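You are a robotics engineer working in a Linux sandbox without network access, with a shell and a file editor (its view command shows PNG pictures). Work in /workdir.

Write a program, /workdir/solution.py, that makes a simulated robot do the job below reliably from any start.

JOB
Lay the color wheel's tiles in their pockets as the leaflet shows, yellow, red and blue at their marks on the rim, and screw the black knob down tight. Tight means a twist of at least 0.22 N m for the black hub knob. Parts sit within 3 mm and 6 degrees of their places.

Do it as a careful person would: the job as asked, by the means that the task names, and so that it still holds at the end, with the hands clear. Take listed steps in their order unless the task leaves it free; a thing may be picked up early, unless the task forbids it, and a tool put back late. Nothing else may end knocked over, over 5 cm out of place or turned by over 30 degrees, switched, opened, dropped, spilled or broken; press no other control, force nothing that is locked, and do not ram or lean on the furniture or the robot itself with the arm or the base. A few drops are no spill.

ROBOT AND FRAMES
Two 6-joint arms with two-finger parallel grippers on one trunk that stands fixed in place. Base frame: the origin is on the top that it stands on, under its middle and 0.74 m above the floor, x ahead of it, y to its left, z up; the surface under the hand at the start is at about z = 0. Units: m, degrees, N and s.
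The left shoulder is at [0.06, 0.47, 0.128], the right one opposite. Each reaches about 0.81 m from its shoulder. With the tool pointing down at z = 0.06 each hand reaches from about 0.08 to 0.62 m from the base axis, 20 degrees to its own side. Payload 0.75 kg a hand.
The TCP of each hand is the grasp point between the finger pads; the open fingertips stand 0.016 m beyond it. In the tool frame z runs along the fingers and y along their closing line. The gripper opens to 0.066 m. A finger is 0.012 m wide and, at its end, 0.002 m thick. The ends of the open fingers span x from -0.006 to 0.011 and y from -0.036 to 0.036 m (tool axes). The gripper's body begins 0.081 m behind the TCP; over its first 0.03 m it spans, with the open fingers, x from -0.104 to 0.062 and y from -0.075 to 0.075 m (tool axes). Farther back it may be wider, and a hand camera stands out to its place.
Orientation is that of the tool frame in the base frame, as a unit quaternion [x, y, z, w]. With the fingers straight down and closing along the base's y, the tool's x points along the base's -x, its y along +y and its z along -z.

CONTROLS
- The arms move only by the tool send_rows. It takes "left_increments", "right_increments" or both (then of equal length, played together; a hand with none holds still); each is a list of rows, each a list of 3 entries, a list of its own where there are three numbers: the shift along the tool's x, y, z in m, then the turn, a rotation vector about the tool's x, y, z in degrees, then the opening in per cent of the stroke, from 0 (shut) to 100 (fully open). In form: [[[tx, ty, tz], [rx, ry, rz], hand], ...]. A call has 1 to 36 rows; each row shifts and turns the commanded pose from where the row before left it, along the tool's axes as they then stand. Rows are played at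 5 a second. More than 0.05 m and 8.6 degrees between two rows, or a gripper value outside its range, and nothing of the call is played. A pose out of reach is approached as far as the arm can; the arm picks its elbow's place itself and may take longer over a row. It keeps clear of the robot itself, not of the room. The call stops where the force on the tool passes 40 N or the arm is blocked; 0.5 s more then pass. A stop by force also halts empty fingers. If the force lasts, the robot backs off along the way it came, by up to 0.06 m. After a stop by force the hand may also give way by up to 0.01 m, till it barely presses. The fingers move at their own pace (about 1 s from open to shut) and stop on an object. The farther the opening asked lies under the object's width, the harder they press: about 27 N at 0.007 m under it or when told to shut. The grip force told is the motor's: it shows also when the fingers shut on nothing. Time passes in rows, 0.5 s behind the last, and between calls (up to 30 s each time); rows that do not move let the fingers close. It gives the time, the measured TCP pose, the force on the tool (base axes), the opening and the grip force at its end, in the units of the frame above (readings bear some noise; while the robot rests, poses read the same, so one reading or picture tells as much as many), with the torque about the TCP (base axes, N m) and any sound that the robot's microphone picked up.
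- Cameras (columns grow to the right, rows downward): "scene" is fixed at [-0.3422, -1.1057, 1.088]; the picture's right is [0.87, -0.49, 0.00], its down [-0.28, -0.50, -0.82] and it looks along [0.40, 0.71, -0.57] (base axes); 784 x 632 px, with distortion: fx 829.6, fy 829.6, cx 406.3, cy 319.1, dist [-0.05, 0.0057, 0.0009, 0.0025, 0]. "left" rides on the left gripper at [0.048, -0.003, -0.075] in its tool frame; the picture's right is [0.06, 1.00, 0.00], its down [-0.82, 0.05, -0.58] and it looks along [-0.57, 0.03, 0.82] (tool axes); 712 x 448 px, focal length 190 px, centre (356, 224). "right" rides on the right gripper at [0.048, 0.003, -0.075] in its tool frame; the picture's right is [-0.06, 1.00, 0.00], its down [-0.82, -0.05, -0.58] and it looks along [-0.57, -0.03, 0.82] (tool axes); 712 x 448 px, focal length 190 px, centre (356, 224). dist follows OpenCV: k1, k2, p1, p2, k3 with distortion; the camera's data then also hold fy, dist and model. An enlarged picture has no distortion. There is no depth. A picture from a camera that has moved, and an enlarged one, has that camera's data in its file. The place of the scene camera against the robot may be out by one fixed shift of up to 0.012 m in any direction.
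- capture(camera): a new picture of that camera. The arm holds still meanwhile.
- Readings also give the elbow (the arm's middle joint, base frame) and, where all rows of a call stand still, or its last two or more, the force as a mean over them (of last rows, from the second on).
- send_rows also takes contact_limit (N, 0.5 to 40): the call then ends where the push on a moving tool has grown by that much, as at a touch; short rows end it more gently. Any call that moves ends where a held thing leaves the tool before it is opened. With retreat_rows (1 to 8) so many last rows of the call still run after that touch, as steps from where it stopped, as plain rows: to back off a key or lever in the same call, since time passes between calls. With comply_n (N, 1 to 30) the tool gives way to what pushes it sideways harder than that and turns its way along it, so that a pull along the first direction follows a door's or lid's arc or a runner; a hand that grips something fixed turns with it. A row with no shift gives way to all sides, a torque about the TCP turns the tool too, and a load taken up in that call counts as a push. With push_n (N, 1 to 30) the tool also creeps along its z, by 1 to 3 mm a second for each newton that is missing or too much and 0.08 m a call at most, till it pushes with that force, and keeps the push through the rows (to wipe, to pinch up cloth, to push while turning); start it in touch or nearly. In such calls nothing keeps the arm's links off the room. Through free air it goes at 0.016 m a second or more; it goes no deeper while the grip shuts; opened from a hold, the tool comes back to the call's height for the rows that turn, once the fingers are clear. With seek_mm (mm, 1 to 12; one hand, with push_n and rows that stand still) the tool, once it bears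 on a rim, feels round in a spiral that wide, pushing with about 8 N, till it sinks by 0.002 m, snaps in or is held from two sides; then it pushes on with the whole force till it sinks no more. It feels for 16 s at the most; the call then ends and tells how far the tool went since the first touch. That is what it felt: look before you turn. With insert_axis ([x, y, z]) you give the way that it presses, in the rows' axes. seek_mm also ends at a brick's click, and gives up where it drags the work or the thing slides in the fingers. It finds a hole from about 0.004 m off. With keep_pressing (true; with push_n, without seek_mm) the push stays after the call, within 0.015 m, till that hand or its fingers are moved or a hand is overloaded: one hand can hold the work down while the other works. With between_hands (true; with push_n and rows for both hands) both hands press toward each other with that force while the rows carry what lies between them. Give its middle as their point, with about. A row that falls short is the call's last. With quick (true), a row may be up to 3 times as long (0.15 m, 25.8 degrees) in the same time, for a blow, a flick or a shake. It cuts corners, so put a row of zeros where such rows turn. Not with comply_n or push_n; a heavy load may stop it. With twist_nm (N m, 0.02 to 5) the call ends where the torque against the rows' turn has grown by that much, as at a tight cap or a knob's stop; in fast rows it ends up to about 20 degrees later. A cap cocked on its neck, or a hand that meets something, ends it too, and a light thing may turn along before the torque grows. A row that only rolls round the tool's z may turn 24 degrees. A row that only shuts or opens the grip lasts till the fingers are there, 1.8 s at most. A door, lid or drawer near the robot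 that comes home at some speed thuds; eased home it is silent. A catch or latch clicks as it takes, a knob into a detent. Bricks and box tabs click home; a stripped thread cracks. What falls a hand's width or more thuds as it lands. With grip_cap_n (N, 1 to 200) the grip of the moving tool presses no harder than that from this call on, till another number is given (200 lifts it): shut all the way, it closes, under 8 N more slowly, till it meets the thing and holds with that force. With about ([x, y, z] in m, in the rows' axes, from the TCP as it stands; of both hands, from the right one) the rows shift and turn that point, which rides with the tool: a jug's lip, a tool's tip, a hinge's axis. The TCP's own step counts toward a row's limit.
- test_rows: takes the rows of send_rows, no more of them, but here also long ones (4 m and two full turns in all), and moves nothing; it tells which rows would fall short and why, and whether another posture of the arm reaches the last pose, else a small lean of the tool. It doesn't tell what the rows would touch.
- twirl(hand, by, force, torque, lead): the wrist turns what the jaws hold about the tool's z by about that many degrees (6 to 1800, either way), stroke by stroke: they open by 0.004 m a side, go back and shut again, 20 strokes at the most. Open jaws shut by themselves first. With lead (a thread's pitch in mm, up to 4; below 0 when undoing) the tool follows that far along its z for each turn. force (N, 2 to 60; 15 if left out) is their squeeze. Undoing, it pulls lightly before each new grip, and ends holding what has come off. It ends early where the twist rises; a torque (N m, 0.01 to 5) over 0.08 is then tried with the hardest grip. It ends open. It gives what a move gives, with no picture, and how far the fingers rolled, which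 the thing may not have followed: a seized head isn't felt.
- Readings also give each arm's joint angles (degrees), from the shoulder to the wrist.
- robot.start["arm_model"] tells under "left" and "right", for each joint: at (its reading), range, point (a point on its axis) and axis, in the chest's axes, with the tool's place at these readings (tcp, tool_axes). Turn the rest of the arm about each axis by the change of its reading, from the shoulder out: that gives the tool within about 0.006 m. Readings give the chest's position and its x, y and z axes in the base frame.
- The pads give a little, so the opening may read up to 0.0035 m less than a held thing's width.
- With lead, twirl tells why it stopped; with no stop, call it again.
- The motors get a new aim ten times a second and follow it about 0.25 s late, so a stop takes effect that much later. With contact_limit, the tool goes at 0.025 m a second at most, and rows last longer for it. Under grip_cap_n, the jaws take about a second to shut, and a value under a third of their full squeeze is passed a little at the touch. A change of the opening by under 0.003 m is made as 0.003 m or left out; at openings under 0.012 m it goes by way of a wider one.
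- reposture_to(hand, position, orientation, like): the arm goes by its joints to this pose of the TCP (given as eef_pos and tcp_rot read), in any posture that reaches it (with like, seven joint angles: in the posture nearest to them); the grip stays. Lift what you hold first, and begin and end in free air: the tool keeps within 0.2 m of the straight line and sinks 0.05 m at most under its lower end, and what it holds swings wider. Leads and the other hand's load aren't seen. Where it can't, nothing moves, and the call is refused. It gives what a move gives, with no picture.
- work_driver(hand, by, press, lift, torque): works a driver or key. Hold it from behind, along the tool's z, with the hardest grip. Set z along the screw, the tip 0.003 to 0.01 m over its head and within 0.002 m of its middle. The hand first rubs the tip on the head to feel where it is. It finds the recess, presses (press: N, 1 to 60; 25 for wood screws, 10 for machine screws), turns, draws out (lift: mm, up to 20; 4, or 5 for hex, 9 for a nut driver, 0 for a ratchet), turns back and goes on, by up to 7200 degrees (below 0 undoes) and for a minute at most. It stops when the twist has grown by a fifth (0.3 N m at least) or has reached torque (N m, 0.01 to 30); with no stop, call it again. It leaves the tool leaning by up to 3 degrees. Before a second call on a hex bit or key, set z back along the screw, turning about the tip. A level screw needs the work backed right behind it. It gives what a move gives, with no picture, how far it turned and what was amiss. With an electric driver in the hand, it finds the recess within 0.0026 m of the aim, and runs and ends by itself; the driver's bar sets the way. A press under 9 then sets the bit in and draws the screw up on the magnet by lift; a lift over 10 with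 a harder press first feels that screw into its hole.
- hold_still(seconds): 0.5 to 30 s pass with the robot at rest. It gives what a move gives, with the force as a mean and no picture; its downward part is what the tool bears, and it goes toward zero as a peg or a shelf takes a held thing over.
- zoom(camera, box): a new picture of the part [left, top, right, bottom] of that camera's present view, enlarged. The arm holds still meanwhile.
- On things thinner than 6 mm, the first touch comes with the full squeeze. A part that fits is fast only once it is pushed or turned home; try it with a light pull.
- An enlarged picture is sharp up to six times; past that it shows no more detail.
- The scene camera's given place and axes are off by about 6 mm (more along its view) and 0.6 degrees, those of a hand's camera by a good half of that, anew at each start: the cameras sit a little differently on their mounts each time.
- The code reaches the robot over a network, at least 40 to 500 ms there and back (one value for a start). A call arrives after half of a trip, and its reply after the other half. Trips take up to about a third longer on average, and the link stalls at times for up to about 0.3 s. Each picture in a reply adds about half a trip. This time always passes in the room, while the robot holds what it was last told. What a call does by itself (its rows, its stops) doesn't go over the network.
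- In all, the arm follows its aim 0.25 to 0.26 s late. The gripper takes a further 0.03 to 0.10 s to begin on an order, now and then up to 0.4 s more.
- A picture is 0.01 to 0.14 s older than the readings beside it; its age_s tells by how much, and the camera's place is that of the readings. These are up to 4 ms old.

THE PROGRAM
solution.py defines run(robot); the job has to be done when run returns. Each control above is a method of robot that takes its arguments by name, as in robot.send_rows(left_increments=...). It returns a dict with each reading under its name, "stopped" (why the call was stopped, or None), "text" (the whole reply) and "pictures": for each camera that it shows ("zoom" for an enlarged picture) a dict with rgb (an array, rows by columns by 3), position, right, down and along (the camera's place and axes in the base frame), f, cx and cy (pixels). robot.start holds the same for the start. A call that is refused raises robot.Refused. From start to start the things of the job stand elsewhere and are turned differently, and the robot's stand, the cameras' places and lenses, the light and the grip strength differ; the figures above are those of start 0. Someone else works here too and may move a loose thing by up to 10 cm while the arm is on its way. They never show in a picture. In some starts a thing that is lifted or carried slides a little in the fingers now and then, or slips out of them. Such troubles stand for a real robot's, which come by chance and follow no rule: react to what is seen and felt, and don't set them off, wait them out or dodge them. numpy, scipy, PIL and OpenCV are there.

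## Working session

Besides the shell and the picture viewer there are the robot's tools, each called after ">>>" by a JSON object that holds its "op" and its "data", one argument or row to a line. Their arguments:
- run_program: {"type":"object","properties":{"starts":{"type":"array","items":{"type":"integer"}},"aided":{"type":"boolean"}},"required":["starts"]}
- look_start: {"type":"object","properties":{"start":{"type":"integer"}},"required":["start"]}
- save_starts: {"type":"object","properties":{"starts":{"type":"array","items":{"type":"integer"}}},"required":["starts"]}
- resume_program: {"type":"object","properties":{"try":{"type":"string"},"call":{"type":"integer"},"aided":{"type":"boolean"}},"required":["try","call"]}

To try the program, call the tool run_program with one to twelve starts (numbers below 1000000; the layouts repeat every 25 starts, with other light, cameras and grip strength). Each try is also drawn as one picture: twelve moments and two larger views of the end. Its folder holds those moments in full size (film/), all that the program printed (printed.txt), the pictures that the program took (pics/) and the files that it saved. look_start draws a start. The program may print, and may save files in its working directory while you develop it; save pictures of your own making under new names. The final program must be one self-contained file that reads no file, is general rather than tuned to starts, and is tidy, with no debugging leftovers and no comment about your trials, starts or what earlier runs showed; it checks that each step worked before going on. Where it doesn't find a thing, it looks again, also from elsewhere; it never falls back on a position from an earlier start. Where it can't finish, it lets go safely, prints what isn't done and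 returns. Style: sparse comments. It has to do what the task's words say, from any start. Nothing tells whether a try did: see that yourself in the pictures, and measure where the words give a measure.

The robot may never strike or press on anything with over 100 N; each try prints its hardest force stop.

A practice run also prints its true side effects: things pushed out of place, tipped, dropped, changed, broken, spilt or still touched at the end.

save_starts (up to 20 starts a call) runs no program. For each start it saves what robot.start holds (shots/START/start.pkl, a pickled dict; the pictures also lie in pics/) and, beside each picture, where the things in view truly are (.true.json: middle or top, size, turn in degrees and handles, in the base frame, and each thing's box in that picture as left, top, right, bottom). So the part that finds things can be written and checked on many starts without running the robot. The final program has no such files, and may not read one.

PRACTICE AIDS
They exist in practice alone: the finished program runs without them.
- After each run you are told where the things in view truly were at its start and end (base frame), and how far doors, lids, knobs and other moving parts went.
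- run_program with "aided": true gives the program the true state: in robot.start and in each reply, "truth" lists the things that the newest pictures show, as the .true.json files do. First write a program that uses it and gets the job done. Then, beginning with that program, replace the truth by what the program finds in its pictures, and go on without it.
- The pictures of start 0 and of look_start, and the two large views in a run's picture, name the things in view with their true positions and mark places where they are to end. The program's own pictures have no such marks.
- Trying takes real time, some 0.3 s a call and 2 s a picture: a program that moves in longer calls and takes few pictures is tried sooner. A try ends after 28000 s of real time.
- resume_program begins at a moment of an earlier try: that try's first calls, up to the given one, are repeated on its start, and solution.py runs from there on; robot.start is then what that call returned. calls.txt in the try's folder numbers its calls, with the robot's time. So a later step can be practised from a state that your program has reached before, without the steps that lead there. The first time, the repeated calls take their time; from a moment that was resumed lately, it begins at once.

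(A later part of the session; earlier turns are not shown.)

>>> {"op": "run_program", "data": {
  "starts": [7]
}}

```text
start 7: the program ran to its end; ended at 43 s after 49 calls; force stops 0; side effects: none; picture: runs/005_start7/film.png
truly, at the start (base frame, m): round wheel board middle [0.38, 0.145, 0.023], turned -90.0 degrees; light yellow tile middle [0.185, 0.399, 0.012], turned -72.0 degrees; light orange tile middle [0.262, -0.059, 0.012], turned -113.0 degrees; light red tile middle [0.206, -0.212, 0.012], turned 2.0 degrees; light purple tile middle [0.257, 0.369, 0.012], turned -89.0 degrees; light blue tile middle [0.263, -0.136, 0.012], turned -62.0 degrees; light green tile middle [0.27, 0.483, 0.012], turned 178.0 degrees; bright yellow tile middle [0.45, 0.348, 0.012], turned -77.0 degrees; bright orange tile middle [0.523, -0.128, 0.012], turned -57.0 degrees; bright red tile middle [0.363, 0.352, 0.012], turned -98.0 degrees; bright purple tile middle [0.329, -0.074, 0.012], turned -89.0 degrees; bright blue tile middle [0.517, 0.363, 0.012], turned -88.0 degrees; bright green tile middle [0.441, -0.052, 0.012], turned -101.0 degrees; dark yellow tile middle [0.422, -0.18, 0.012], turned -90.0 degrees; dark orange tile middle [0.349, 0.488, 0.012], turned -90.0 degrees; dark red tile middle [0.547, 0.483, 0.012], turned -177.0 degrees
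truly, at the end (base frame, m): round wheel board middle [0.38, 0.145, 0.023], turned -90.0 degrees; light yellow tile middle [0.185, 0.399, 0.012], turned -72.0 degrees; light orange tile middle [0.262, -0.059, 0.012], turned -113.0 degrees; light red tile middle [0.206, -0.212, 0.012], turned 2.0 degrees; light purple tile middle [0.257, 0.369, 0.012], turned -89.0 degrees; light blue tile middle [0.263, -0.136, 0.012], turned -62.0 degrees; bright yellow tile middle [0.45, 0.348, 0.012], turned -77.0 degrees; bright orange tile middle [0.523, -0.128, 0.012], turned -57.0 degrees; bright purple tile middle [0.329, -0.074, 0.012], turned -89.0 degrees; bright blue tile middle [0.517, 0.363, 0.012], turned -88.0 degrees; bright green tile middle [0.441, -0.052, 0.012], turned -101.0 degrees; dark yellow tile middle [0.422, -0.18, 0.012], turned -90.0 degrees; dark orange tile middle [0.349, 0.488, 0.012], turned -90.0 degrees; dark red tile middle [0.547, 0.483, 0.012], turned -177.0 degrees; dark purple tile middle [0.602, -0.24, 0.012], turned -171.0 degrees; dark blue tile middle [0.343, -0.189, 0.012], turned -86.0 degrees
0, 0] [0.377  0.1474 0.0815] [0.8021 0.8021 0.    ] [1.7, -2.1, 0.8] 29.9 [] 861.1866211891174
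row [0.002, 0, 0] [0.3764 0.1481 0.0808] [0.8021 0.9167 0.    ] [3.0, -3.9, 0.2] 30.8 [] 861.7600209712982
row [-0.001, 0, 0] [0.376  0.1476 0.0805] [ 0.8021  0.8021 -0.1146] [3.5, -3.4, 1.1] 31.7 [] 862.2160193920135
row [-0.002, 0, 0] [0.3759 0.1476 0.0805] [ 0.8021  0.9167 -0.1146] [-0.5, 0.3, 0.1] 32.6 [] 862.6393985748291
row [-0.002, 0, 0] [0.3756 0.1481 0.0808] [ 1.0313  1.0313 -0.1146] [-4.9, 3.5, -0.8] 33.5 [] 863.1073729991913
row [0, 0.002, 0] [0.3757 0.1481 0.0809] [ 0.9167  1.0313 -0.1146] [-1.7, 1.5, 0.4] 34.4 [] 863.6824662685394
row [0, 0.002, 0] [0.377  0.1489 0.0808] [ 0.9167  0.9167 -0.2292] [1.6, -1.8, 0.7] 35.3 [] 864.589980840683
row [0, 0.002, 0] [0.3772 0.1504 0.0794] [ 0.9167  1.0313 -0.2292] [4.0, -4.0, 0.2] 36.2 [] 865.0965695381165
row [0, -0.002, 0] [0.3772 0.1506 0.0789] [ 0.9167  1.0313 -0.2292] [2.0, -1.8, -0.3] 37.1 [] 865.5061190128326
row [0, -0.002, 0] [0.377  0.1509 0.079 ] [ 1.0313  1.1458 -0.2292] [-1.7, 2.0, -0.9] 38.1 [] 866.0408172607422
row [0, -0.002, 0] [0.3774 0.1504 0.0797] [ 0.9167  1.0313 -0.2292] [-4.4, 5.1, -0.1] 39.1 [] 866.482424736023
row [0, 0, 0.01] [0.3803 0.1475 0.076 ] [ 0.3438  0.3438 -0.2292] [1.1, -0.2, 2.5] 40.0 [] 866.9129538536072
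row [0, 0, -0.002] [0.3802 0.1475 0.0756] [ 0.3438  0.4584 -0.2292] [0.7, -0.8, 2.4] 40.9 [] 867.9313802719116
row [0, 0, -0.002] [0.3795 0.1484 0.0753] [ 0.5729  0.6875 -0.2292] [0.1, 0.3, 0.3] 41.8 [] 868.5396914482117
row [0, 0, -0.002] [0.3785 0.1491 0.0753] [ 0.8021  0.9167 -0.2292] [-0.3, 0.0, -1.0] 42.7 [] 869.119708776474
time_s: 42.7
left_eef_pos: [0.3785, 0.1491, 0.0753]
left_tcp_rot: [0.002, 1.0, 0.007, -0.008]
left_force: [-0.3, 0.0, -1.0]
left_ft_torque: [-0.04, -0.07, -0.02]
left_width: 0.0661
left_finger_force: 0.1
left_joint angles: [45.2, 23.7, 0.0, 86.5, 0.1, 71.0, 44.9]
left_elbow: [0.1831, 0.3461, 0.379]
right_eef_pos: [0.2493, -0.35, 0.2458]
right_tcp_rot: [-0.002, 1.0, -0.004, -0.007]
right_force: [0.2, 0.6, 0.8]
right_ft_torque: [0.0, 0.02, -0.03]
right_width: 0.0661
right_finger_force: 0.1
right_joint angles: [32.4, -24.8, 0.0, 110.9, 0.1, 94.9, 32.1]
right_elbow: [-0.0009, -0.5081, 0.4252]
left joints allow a turn about the tool's z of: [220.0, -130.0]
chest position: [-0.0001, 0.0, 0.1279]
chest axes: [[1.0, 0.0, 0.0], [0.0, 1.0, 0.0], [0.0, 0.0, 1.0]]
{'stopped': None, 'text': 'every row is in reach', 'every row is in reach': '', 'pictures': {}}
```

```bash
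cd /workdir; ls runs/005_start7/ . ; head -36 runs/005_start7/printed.txt; cd runs/005_start7/pics; python3 -c "
import cv2,glob,numpy as np
f=sorted(glob.glob('*left.png'))[1:]
z=sorted(glob.glob('*zoom.png'))
print(f,z,[cv2.imread(x).shape for x in z])
ims=[np.hstack([cv2.imread(a),cv2.resize(cv2.imread(b),(712,448))]) for a,b in zip(f,z)]
cv2.imwrite('/workdir/tmp/a.png',np.vstack(ims[:4]))
cv2.imwrite('/workdir/tmp/b.png',np.vstack(ims[4:8]))
"; cat 004_zoom.json 003_left.json
```

```text
.:
pics
runs
sheet.py
shots
solution.py
start0
tmp

runs/005_start7/:
calls.txt
film
film.png
log.pkl
pics
printed.txt
solution.py
repo [0.3804 0.147  0.1174] [ 0.3438  0.4584 -0.3438] [0.0, -0.3, 2.1] 3.0 [] 833.8843688964844
repo [0.3952 0.1468 0.0825] [ 1.079   0.3597 59.5874] [-3.6, 2.5, 0.4] 5.3 [] 836.1222274303436
repo [0.3782 0.125  0.0814] [  0.1271   1.5251 -89.347 ] [-3.3, 5.4, -1.2] 8.6 [] 840.1915898323059
repo [0.3006 0.1481 0.0683] [ 1.2604  1.0313 -0.3438] [4.9, -5.9, -0.6] 11.3 [] 843.0307264328003
repo [0.1909 0.1617 0.0724] [ 1.2604  0.4583 -0.2292] [2.3, -5.2, -1.5] 13.1 [] 845.3439106941223
repo [0.1902 0.1628 0.0723] [  0.7456   1.4912 -79.2833] [2.0, -3.8, -0.8] 15.7 [] 847.8396582603455
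repo [0.3583 0.3983 0.0738] [ 0.4583  1.2604 -0.9167] [4.6, -1.6, -1.6] 18.2 [] 850.0682618618011
repo [0.2984 0.4191 0.0663] [ -0.2398   0.9592 -59.5878] [5.9, -2.3, -0.2] 20.5 [] 852.9173290729523
repo [0.4438 0.4191 0.0637] [ 0.579   1.158  29.1827] [-6.4, 0.3, -0.7] 23.1 [] 855.296225309372
repo [0.3762 0.1483 0.0817] [1.0313 0.9167 0.    ] [-5.0, 5.8, -0.6] 25.3 [] 858.3003404140472
row [0, 0, 0] [0.3763 0.148  0.0817] [0.9167 0.9167 0.    ] [-1.9, 2.0, -0.1] 26.2 [] 858.7969319820404
row [0, 0, 0] [0.3764 0.1479 0.0817] [0.9167 0.9167 0.    ] [-2.1, 1.5, -0.5] 27.1 [] 859.215137720108
row [0.001, 0, 0] [0.3765 0.1478 0.0817] [0.9167 0.9167 0.    ] [-0.9, 0.0, 0.8] 28.0 [] 859.7531213760376
row [0.001, 0, 0] [0.3769 0.1476 0.0815] [0.8021 0.8021 0.    ] [0.4, 0.0, 0.3] 29.0 [] 860.1818017959595
row [0.001, 0, 0] [0.377  0.1474 0.0815] [0.8021 0.8021 0.    ] [1.7, -2.1, 0.8] 29.9 [] 861.1866211891174
row [0.002, 0, 0] [0.3764 0.1481 0.0808] [0.8021 0.9167 0.    ] [3.0, -3.9, 0.2] 30.8 [] 861.7600209712982
row [-0.001, 0, 0] [0.376  0.1476 0.0805] [ 0.8021  0.8021 -0.1146] [3.5, -3.4, 1.1] 31.7 [] 862.2160193920135
row [-0.002, 0, 0] [0.3759 0.1476 0.0805] [ 0.8021  0.9167 -0.1146] [-0.5, 0.3, 0.1] 32.6 [] 862.6393985748291
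row [-0.002, 0, 0] [0.3756 0.1481 0.0808] [ 1.0313  1.0313 -0.1146] [-4.9, 3.5, -0.8] 33.5 [] 863.1073729991913
row [0, 0.002, 0] [0.3757 0.1481 0.0809] [ 0.9167  1.0313 -0.1146] [-1.7, 1.5, 0.4] 34.4 [] 863.6824662685394
row [0, 0.002, 0] [0.377  0.1489 0.0808] [ 0.9167  0.9167 -0.2292] [1.6, -1.8, 0.7] 35.3 [] 864.589980840683
row [0, 0.002, 0] [0.3772 0.1504 0.0794] [ 0.9167  1.0313 -0.2292] [4.0, -4.0, 0.2] 36.2 [] 865.0965695381165
row [0, -0.002, 0] [0.3772 0.1506 0.0789] [ 0.9167  1.0313 -0.2292] [2.0, -1.8, -0.3] 37.1 [] 865.5061190128326
row [0, -0.002, 0] [0.377  0.1509 0.079 ] [ 1.0313  1.1458 -0.2292] [-1.7, 2.0, -0.9] 38.1 [] 866.0408172607422
row [0, -0.002, 0] [0.3774 0.1504 0.0797] [ 0.9167  1.0313 -0.2292] [-4.4, 5.1, -0.1] 39.1 [] 866.482424736023
row [0, 0, 0.01] [0.3803 0.1475 0.076 ] [ 0.3438  0.3438 -0.2292] [1.1, -0.2, 2.5] 40.0 [] 866.9129538536072
row [0, 0, -0.002] [0.3802 0.1475 0.0756] [ 0.3438  0.4584 -0.2292] [0.7, -0.8, 2.4] 40.9 [] 867.9313802719116
row [0, 0, -0.002] [0.3795 0.1484 0.0753] [ 0.5729  0.6875 -0.2292] [0.1, 0.3, 0.3] 41.8 [] 868.5396914482117
row [0, 0, -0.002] [0.3785 0.1491 0.0753] [ 0.8021  0.9167 -0.2292] [-0.3, 0.0, -1.0] 42.7 [] 869.119708776474
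time_s: 42.7
left_eef_pos: [0.3785, 0.1491, 0.0753]
left_tcp_rot: [0.002, 1.0, 0.007, -0.008]
left_force: [-0.3, 0.0, -1.0]
left_ft_torque: [-0.04, -0.07, -0.02]
left_width: 0.0661
left_finger_force: 0.1
['003_left.png', '007_left.png', '010_left.png', '014_left.png', '017_left.png', '020_left.png', '024_left.png', '027_left.png', '030_left.png'] ['004_zoom.png', '008_zoom.png', '011_zoom.png', '015_zoom.png', '018_zoom.png', '021_zoom.png', '025_zoom.png', '028_zoom.png', '032_zoom.png'] [(448, 712, 3), (448, 712, 3), (448, 712, 3), (448, 712, 3), (448, 712, 3), (448, 712, 3), (448, 712, 3), (448, 712, 3), (448, 712, 3)]
{"position": [0.3336, 0.1433, 0.1917], "right": [-0.0528, 0.9986, 0.0065], "down": [0.8213, 0.0397, 0.569], "along": [0.568, 0.0354, -0.8223], "f": 380.5, "cx": 356.0, "cy": 448.0, "age_s": 0.054}{"position": [0.3335, 0.1433, 0.192], "right": [-0.0528, 0.9986, 0.0064], "down": [0.8213, 0.0398, 0.569], "along": [0.5681, 0.0353, -0.8223], "f": 190.2, "cx": 356.0, "cy": 224.0, "age_s": 0.03}
```

View /workdir/tmp/a.png

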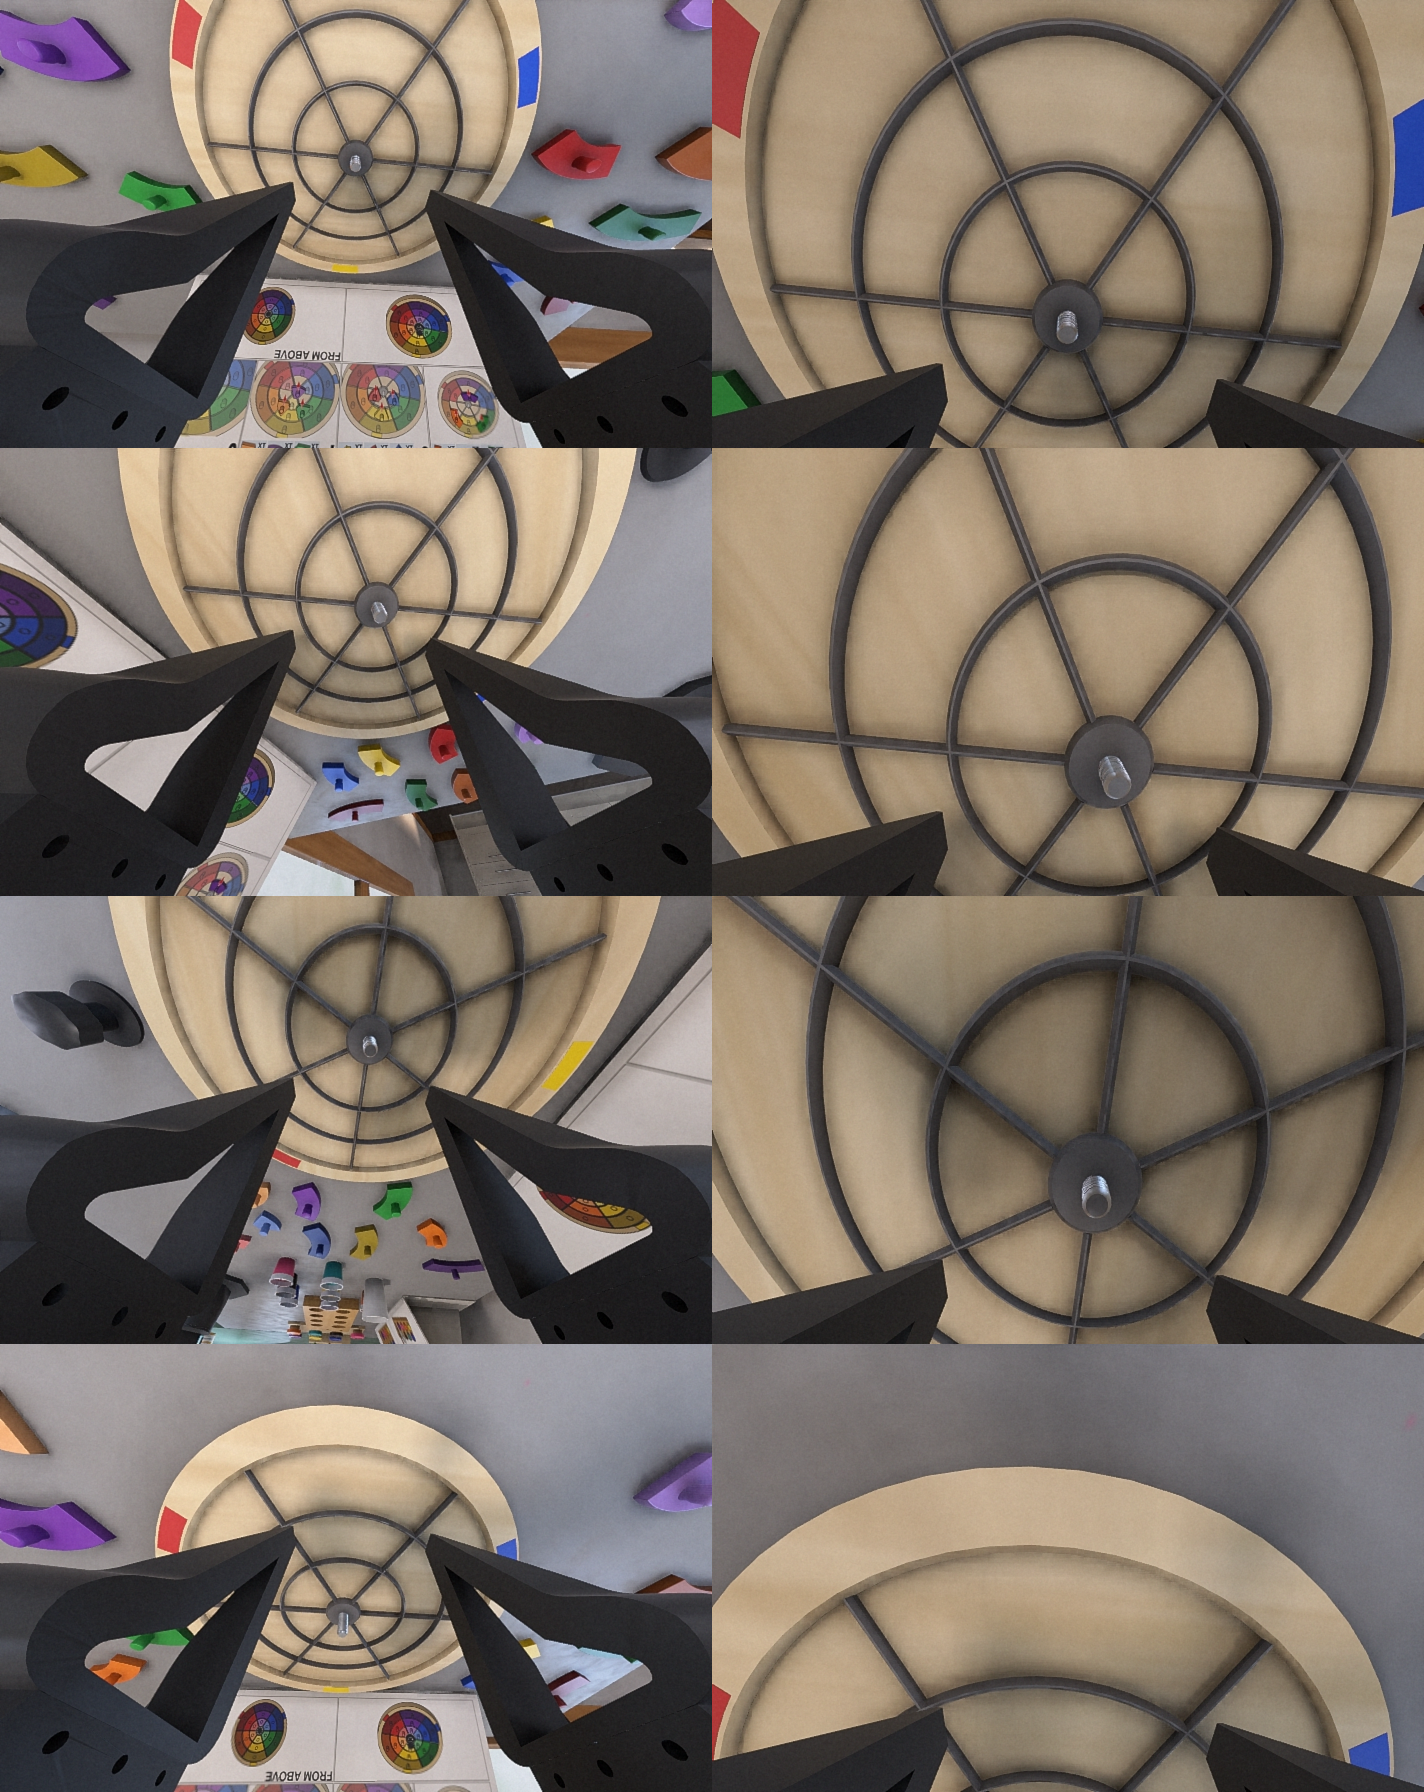

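View /workdir/tmp/b.png

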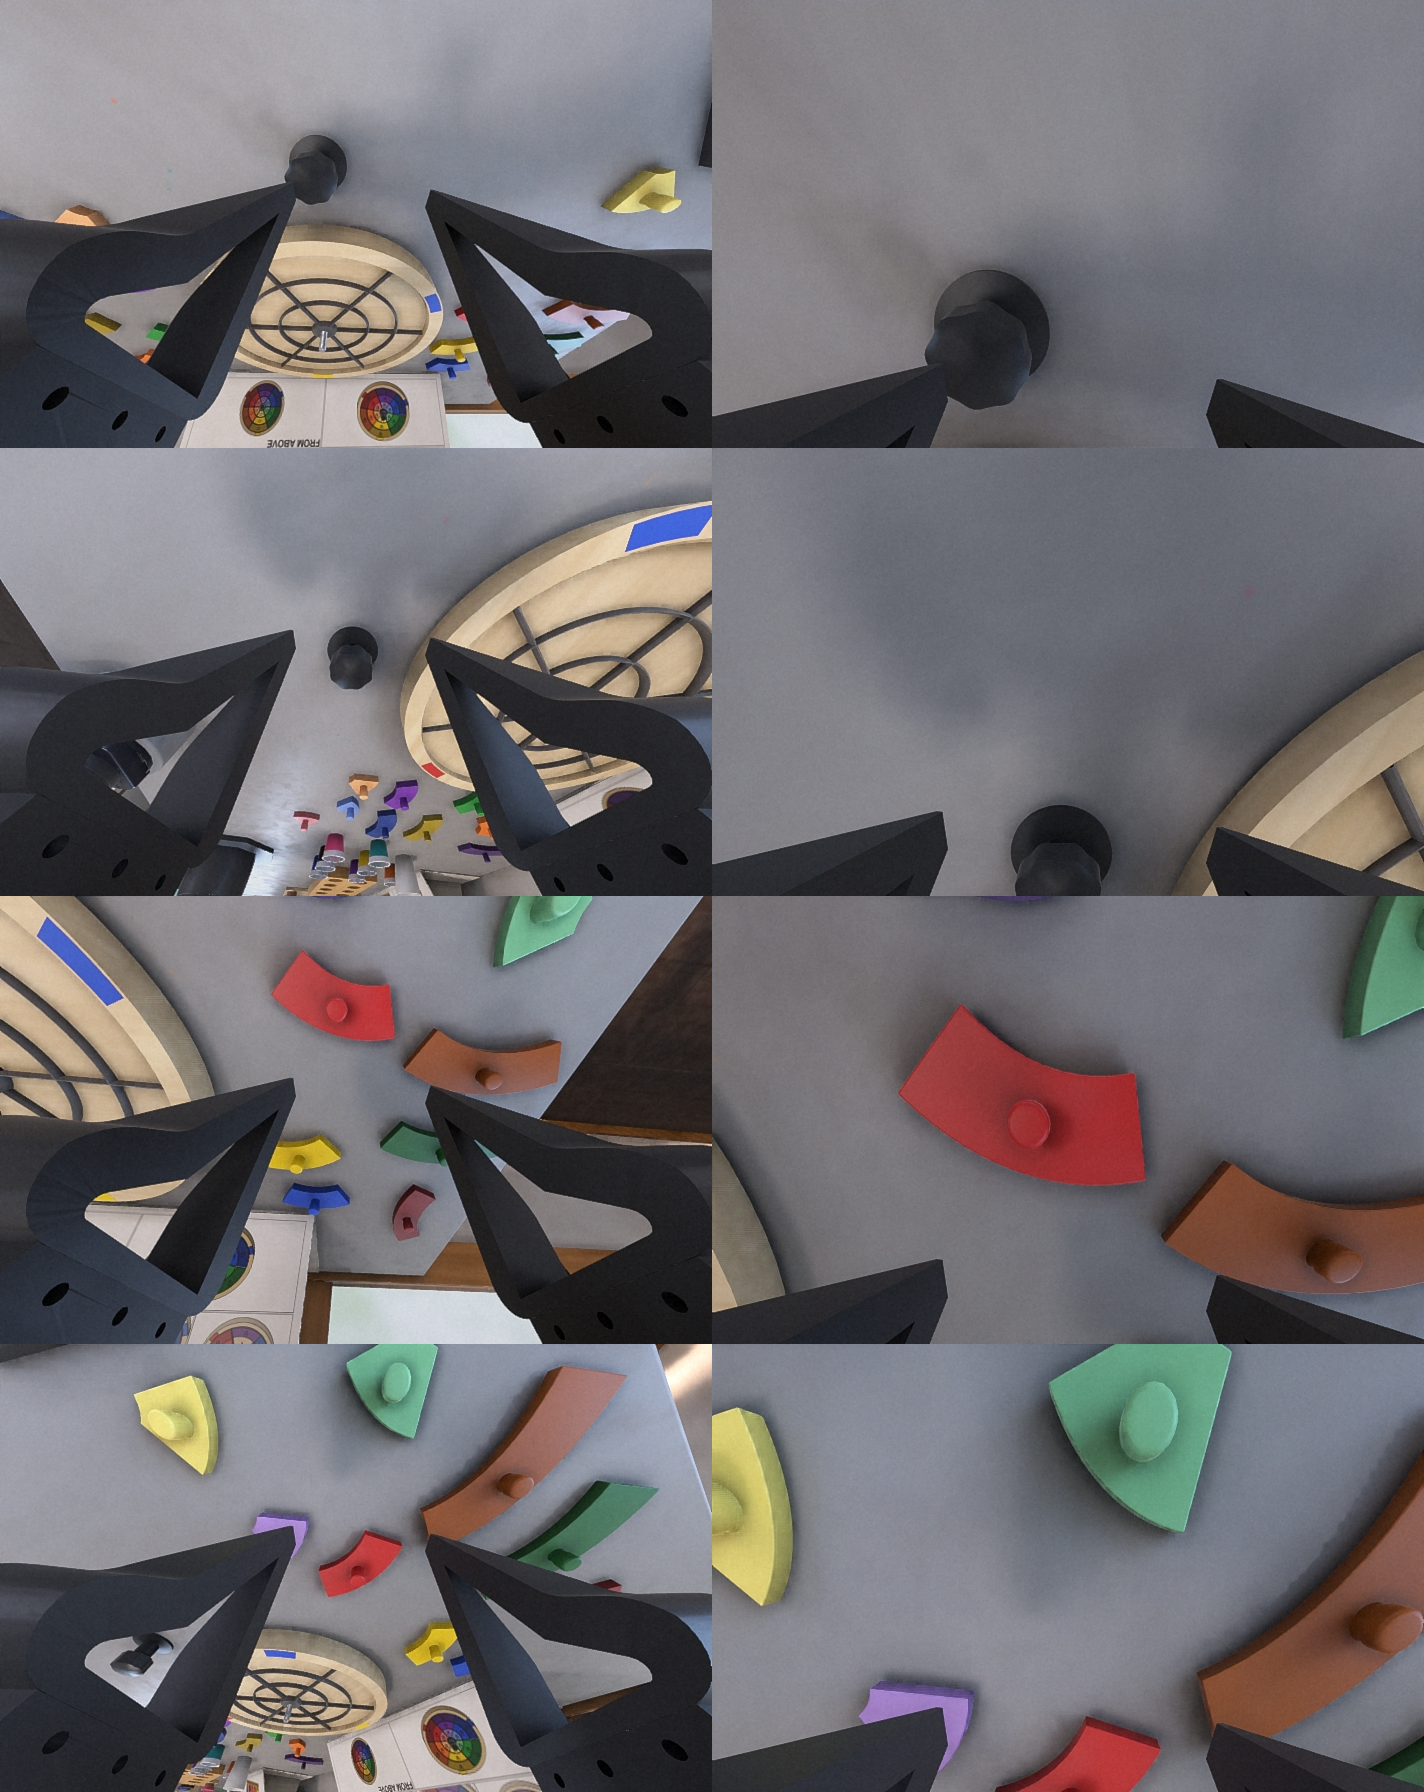

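```bash
cd /workdir; cat > lib0.py <<'E'
import numpy as np, cv2, pickle, time
from scipy.spatial.transform import Rotation as Rot
np.set_printoptions(precision=4,suppress=True,linewidth=200)
def rv(v): return cv2.Rodrigues(np.asarray(v,float))[0]
def logR(R): return Rot.from_matrix(R).as_rotvec()
def mk(R,p):
    T=np.eye(4);T[:3,:3]=R;T[:3,3]=p;return T
def inv(T): return mk(T[:3,:3].T,-T[:3,:3].T@T[:3,3])
def pose(r,h): return mk(Rot.from_quat(r[h+'_tcp_rot']).as_matrix(),r[h+'_eef_pos'])
def down(yaw,tilt=0): return rv([0,0,np.radians(yaw)])@np.diag([-1.,1,-1])@rv([0,np.radians(tilt),0])
J6=[0,1,3,4,5,6]
class Kin:
    def __init__(s,start,h):
        m=start['arm_model'][h]; c=np.array([0,0,0.128])
        s.q0=np.radians(m['at'])[J6]; s.pt=np.array(m['point'])[J6]+c; s.ax=np.array(m['axis'])[J6]; s.ax/=np.linalg.norm(s.ax,axis=1)[:,None]
        s.T0=mk(Rot.from_matrix(np.array(m['tool_axes']).T).as_matrix(),np.array(m['tcp'])+c)
    def fk(s,q,jac=False):
        T=np.eye(4);P=[];A=[]
        for i in range(6):
            P.append(T[:3,:3]@s.pt[i]+T[:3,3]);A.append(T[:3,:3]@s.ax[i])
            R=rv(s.ax[i]*(q[i]-s.q0[i]));T=T@mk(R,s.pt[i]-R@s.pt[i])
        T=T@s.T0
        if not jac: return T
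        P=np.array(P);A=np.array(A)
        return T,np.vstack([np.cross(A,T[:3,3]-P).T,A.T])
    def ik(s,T,q):
        q=np.array(q,float)
        for _ in range(30):
            F,J=s.fk(q,True);e=np.r_[T[:3,3]-F[:3,3],logR(T[:3,:3]@F[:3,:3].T)]
            if np.abs(e).max()<1e-7:break
            d=np.linalg.solve(J.T@J+1e-8*np.eye(6),J.T@e);q+=d*min(1,0.4/np.abs(d).max())
        return q
def rows(A,B,grip,step=0.03,turn=7,n=1):
    d=B[:3,3]-A[:3,3];w=logR(A[:3,:3].T@B[:3,:3])
    n=max(n,int(np.ceil(np.linalg.norm(d)/step)),int(np.ceil(np.degrees(np.linalg.norm(w))/turn)))
    return [[((A[:3,:3]@rv(w*i/n)).T@d/n).tolist(),np.degrees(w/n).tolist(),grip] for i in range(n)]
def camT(p): return mk(Rot.from_matrix(np.array([p['right'],p['down'],p['along']]).T).as_matrix(),p['position'])
class Dev:
    def __init__(s,robot):
        s.robot=robot;s.log=[];s.cmd={};s.grip={'left':100,'right':100};s.start=robot.start
        s.kin={h:Kin(robot.start,h) for h in s.grip} if 'arm_model' in robot.start else None
    def keep(s,tag,r):
        s.log.append(dict(tag=tag,r={k:v for k,v in r.items()},cmd={k:v.copy() for k,v in s.cmd.items()},grip=dict(s.grip)))
        if 'left_eef_pos' in r: s.r=r
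        return r
    def repo(s,h,T):
        s.cmd[h]=T
        return s.keep('repo',s.robot.reposture_to(hand=h,position=T[:3,3].tolist(),orientation=Rot.from_matrix(T[:3,:3]).as_quat().tolist()))
    def go(s,h,*Ts,grip=None,tag='go',step=0.03,turn=7,n=1,**kw):
        if grip is not None: s.grip[h]=grip
        R=[]
        for T in Ts:
            R+=rows(s.cmd[h],T,s.grip[h],step,turn,n);s.cmd[h]=T
        while R:
            r=s.robot.send_rows(**{h+'_increments':R[:36]},**kw);R=R[36:]
        return s.keep(tag,r)
    def cap(s,h,tag='cap'): return s.keep(tag,s.robot.capture(camera=h))['pictures'][h]
    def zoom(s,h,box,tag='zoom'): return s.keep(tag,s.robot.zoom(camera=h,box=[int(b) for b in box]))['pictures']['zoom']
    def save(s): pickle.dump((s.start,s.log),open('log.pkl','wb'))
E
cat > exp.py <<'E'
def run(robot):
    d=Dev(robot);h='left';K=d.kin[h]
    rng=np.random.default_rng(0)
    d.repo('right',mk(down(0),[0.25,-0.35,0.25]))
    for p in ([0.38,0.145,0.10],[0.25,0.35,0.08],[0.28,-0.03,0.10]):
        d.repo(h,mk(down(0),p))
        q0=K.ik(d.cmd[h],np.radians(d.r[h+'_joint angles'])[J6])
        for a in [1,2,3,2.5,2,1.5,1,.5,0,-.5,-1,-1.5,-2,-3,-2.5,-2,-1.5,-1,-.5,0,.5,1,1.5,2]:
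            d.go(h,K.fk(q0+np.radians(a)*np.array([.7,-.7,-.7,1,1,1])),tag='sweep')
        for i in range(14):
            d.go(h,K.fk(q0+np.radians(rng.uniform(-2,2,6))*np.array([.7,.7,.7,1,1,1])),tag='rand')
        d.keep('hold',robot.hold_still(seconds=5))
    d.save()
E
cat lib0.py exp.py > solution.py
```

```text
(no output)
```

>>> {"op": "run_program", "data": {
  "starts": [7,3]
}}

```text
start 7: the program ran to its end; ended at 130 s after 121 calls; force stops 0; side effects: none; picture: runs/006_start7/film.png
truly, at the start (base frame, m): round wheel board middle [0.38, 0.145, 0.023], turned -90.0 degrees; light yellow tile middle [0.185, 0.399, 0.012], turned -72.0 degrees; light orange tile middle [0.262, -0.059, 0.012], turned -113.0 degrees; light red tile middle [0.206, -0.212, 0.012], turned 2.0 degrees; light purple tile middle [0.257, 0.369, 0.012], turned -89.0 degrees; light blue tile middle [0.263, -0.136, 0.012], turned -62.0 degrees; light green tile middle [0.27, 0.483, 0.012], turned 178.0 degrees; bright yellow tile middle [0.45, 0.348, 0.012], turned -77.0 degrees; bright orange tile middle [0.523, -0.128, 0.012], turned -57.0 degrees; bright red tile middle [0.363, 0.352, 0.012], turned -98.0 degrees; bright purple tile middle [0.329, -0.074, 0.012], turned -89.0 degrees; bright blue tile middle [0.517, 0.363, 0.012], turned -88.0 degrees; bright green tile middle [0.441, -0.052, 0.012], turned -101.0 degrees; dark yellow tile middle [0.422, -0.18, 0.012], turned -90.0 degrees; dark orange tile middle [0.349, 0.488, 0.012], turned -90.0 degrees; dark red tile middle [0.547, 0.483, 0.012], turned -177.0 degrees
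truly, at the end (base frame, m): round wheel board middle [0.38, 0.145, 0.023], turned -90.0 degrees; light yellow tile middle [0.185, 0.399, 0.012], turned -72.0 degrees; light orange tile middle [0.262, -0.059, 0.012], turned -113.0 degrees; light red tile middle [0.206, -0.212, 0.012], turned 2.0 degrees; light purple tile middle [0.308, 0.389, 0.012], turned -87.0 degrees; light blue tile middle [0.263, -0.136, 0.012], turned -62.0 degrees; light green tile middle [0.27, 0.483, 0.012], turned 178.0 degrees; bright yellow tile middle [0.45, 0.348, 0.012], turned -77.0 degrees; bright orange tile middle [0.523, -0.128, 0.012], turned -57.0 degrees; bright red tile middle [0.363, 0.352, 0.012], turned -98.0 degrees; bright purple tile middle [0.329, -0.074, 0.012], turned -89.0 degrees; bright blue tile middle [0.517, 0.363, 0.012], turned -88.0 degrees; bright green tile middle [0.441, -0.052, 0.012], turned -101.0 degrees; dark yellow tile middle [0.422, -0.18, 0.012], turned -90.0 degrees; dark orange tile middle [0.349, 0.488, 0.012], turned -90.0 degrees; dark red tile middle [0.547, 0.483, 0.012], turned -177.0 degrees

start 3: the program ran to its end; ended at 150 s after 121 calls; force stops 0; side effects: none; picture: runs/006_start3/film.png
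truly, at the start (base frame, m): round wheel board middle [0.356, 0.148, 0.023], turned -94.0 degrees; light yellow tile middle [0.227, 0.515, 0.012], turned 100.0 degrees; light orange tile middle [0.175, -0.012, 0.012], turned -97.0 degrees; light red tile middle [0.089, -0.088, 0.012], turned 86.0 degrees; light purple tile middle [0.286, 0.335, 0.012], turned 98.0 degrees; light blue tile middle [0.286, -0.089, 0.012], turned -101.0 degrees; light green tile middle [0.261, 0.442, 0.012], turned -137.0 degrees; bright yellow tile middle [0.413, 0.354, 0.012], turned -108.0 degrees; bright orange tile middle [0.479, -0.067, 0.012], turned -89.0 degrees; bright red tile middle [0.342, 0.352, 0.012], turned -90.0 degrees; bright purple tile middle [0.361, -0.058, 0.012], turned -80.0 degrees; bright blue tile middle [0.484, 0.352, 0.012], turned -100.0 degrees; bright green tile middle [0.419, -0.058, 0.012], turned -90.0 degrees; dark yellow tile middle [0.439, -0.203, 0.012], turned -94.0 degrees; dark orange tile middle [0.36, 0.481, 0.012], turned -87.0 degrees; dark red tile middle [0.599, 0.425, 0.012], turned 20.0 degrees
truly, at the end (base frame, m): round wheel board middle [0.356, 0.148, 0.023], turned -94.0 degrees; light yellow tile middle [0.227, 0.515, 0.012], turned 100.0 degrees; light orange tile middle [0.175, -0.012, 0.012], turned -97.0 degrees; light red tile middle [0.089, -0.088, 0.012], turned 86.0 degrees; light purple tile middle [0.286, 0.335, 0.012], turned 98.0 degrees; light blue tile middle [0.286, -0.089, 0.012], turned -101.0 degrees; light green tile middle [0.261, 0.442, 0.012], turned -137.0 degrees; bright yellow tile middle [0.413, 0.354, 0.012], turned -108.0 degrees; bright orange tile middle [0.479, -0.067, 0.012], turned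 -89.0 degrees; bright red tile middle [0.342, 0.352, 0.012], turned -90.0 degrees; bright purple tile middle [0.361, -0.058, 0.012], turned -80.0 degrees; bright blue tile middle [0.484, 0.352, 0.012], turned -100.0 degrees; bright green tile middle [0.419, -0.058, 0.012], turned -90.0 degrees; dark yellow tile middle [0.439, -0.203, 0.012], turned -94.0 degrees; dark orange tile middle [0.36, 0.481, 0.012], turned -87.0 degrees; dark red tile middle [0.599, 0.425, 0.012], turned 20.0 degrees
```

```bash
cd /workdir; ls -la --time-style=full-iso runs/*/log.pkl
```

```text
-rw-r--r-- 1 agent agent 17285127 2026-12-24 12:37:49.315005467 +0000 runs/005_start7/log.pkl
-rw-r--r-- 1 agent agent  3669740 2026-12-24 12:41:40.293320335 +0000 runs/006_start3/log.pkl
-rw-r--r-- 1 agent agent  3669509 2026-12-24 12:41:29.271014745 +0000 runs/006_start7/log.pkl
```

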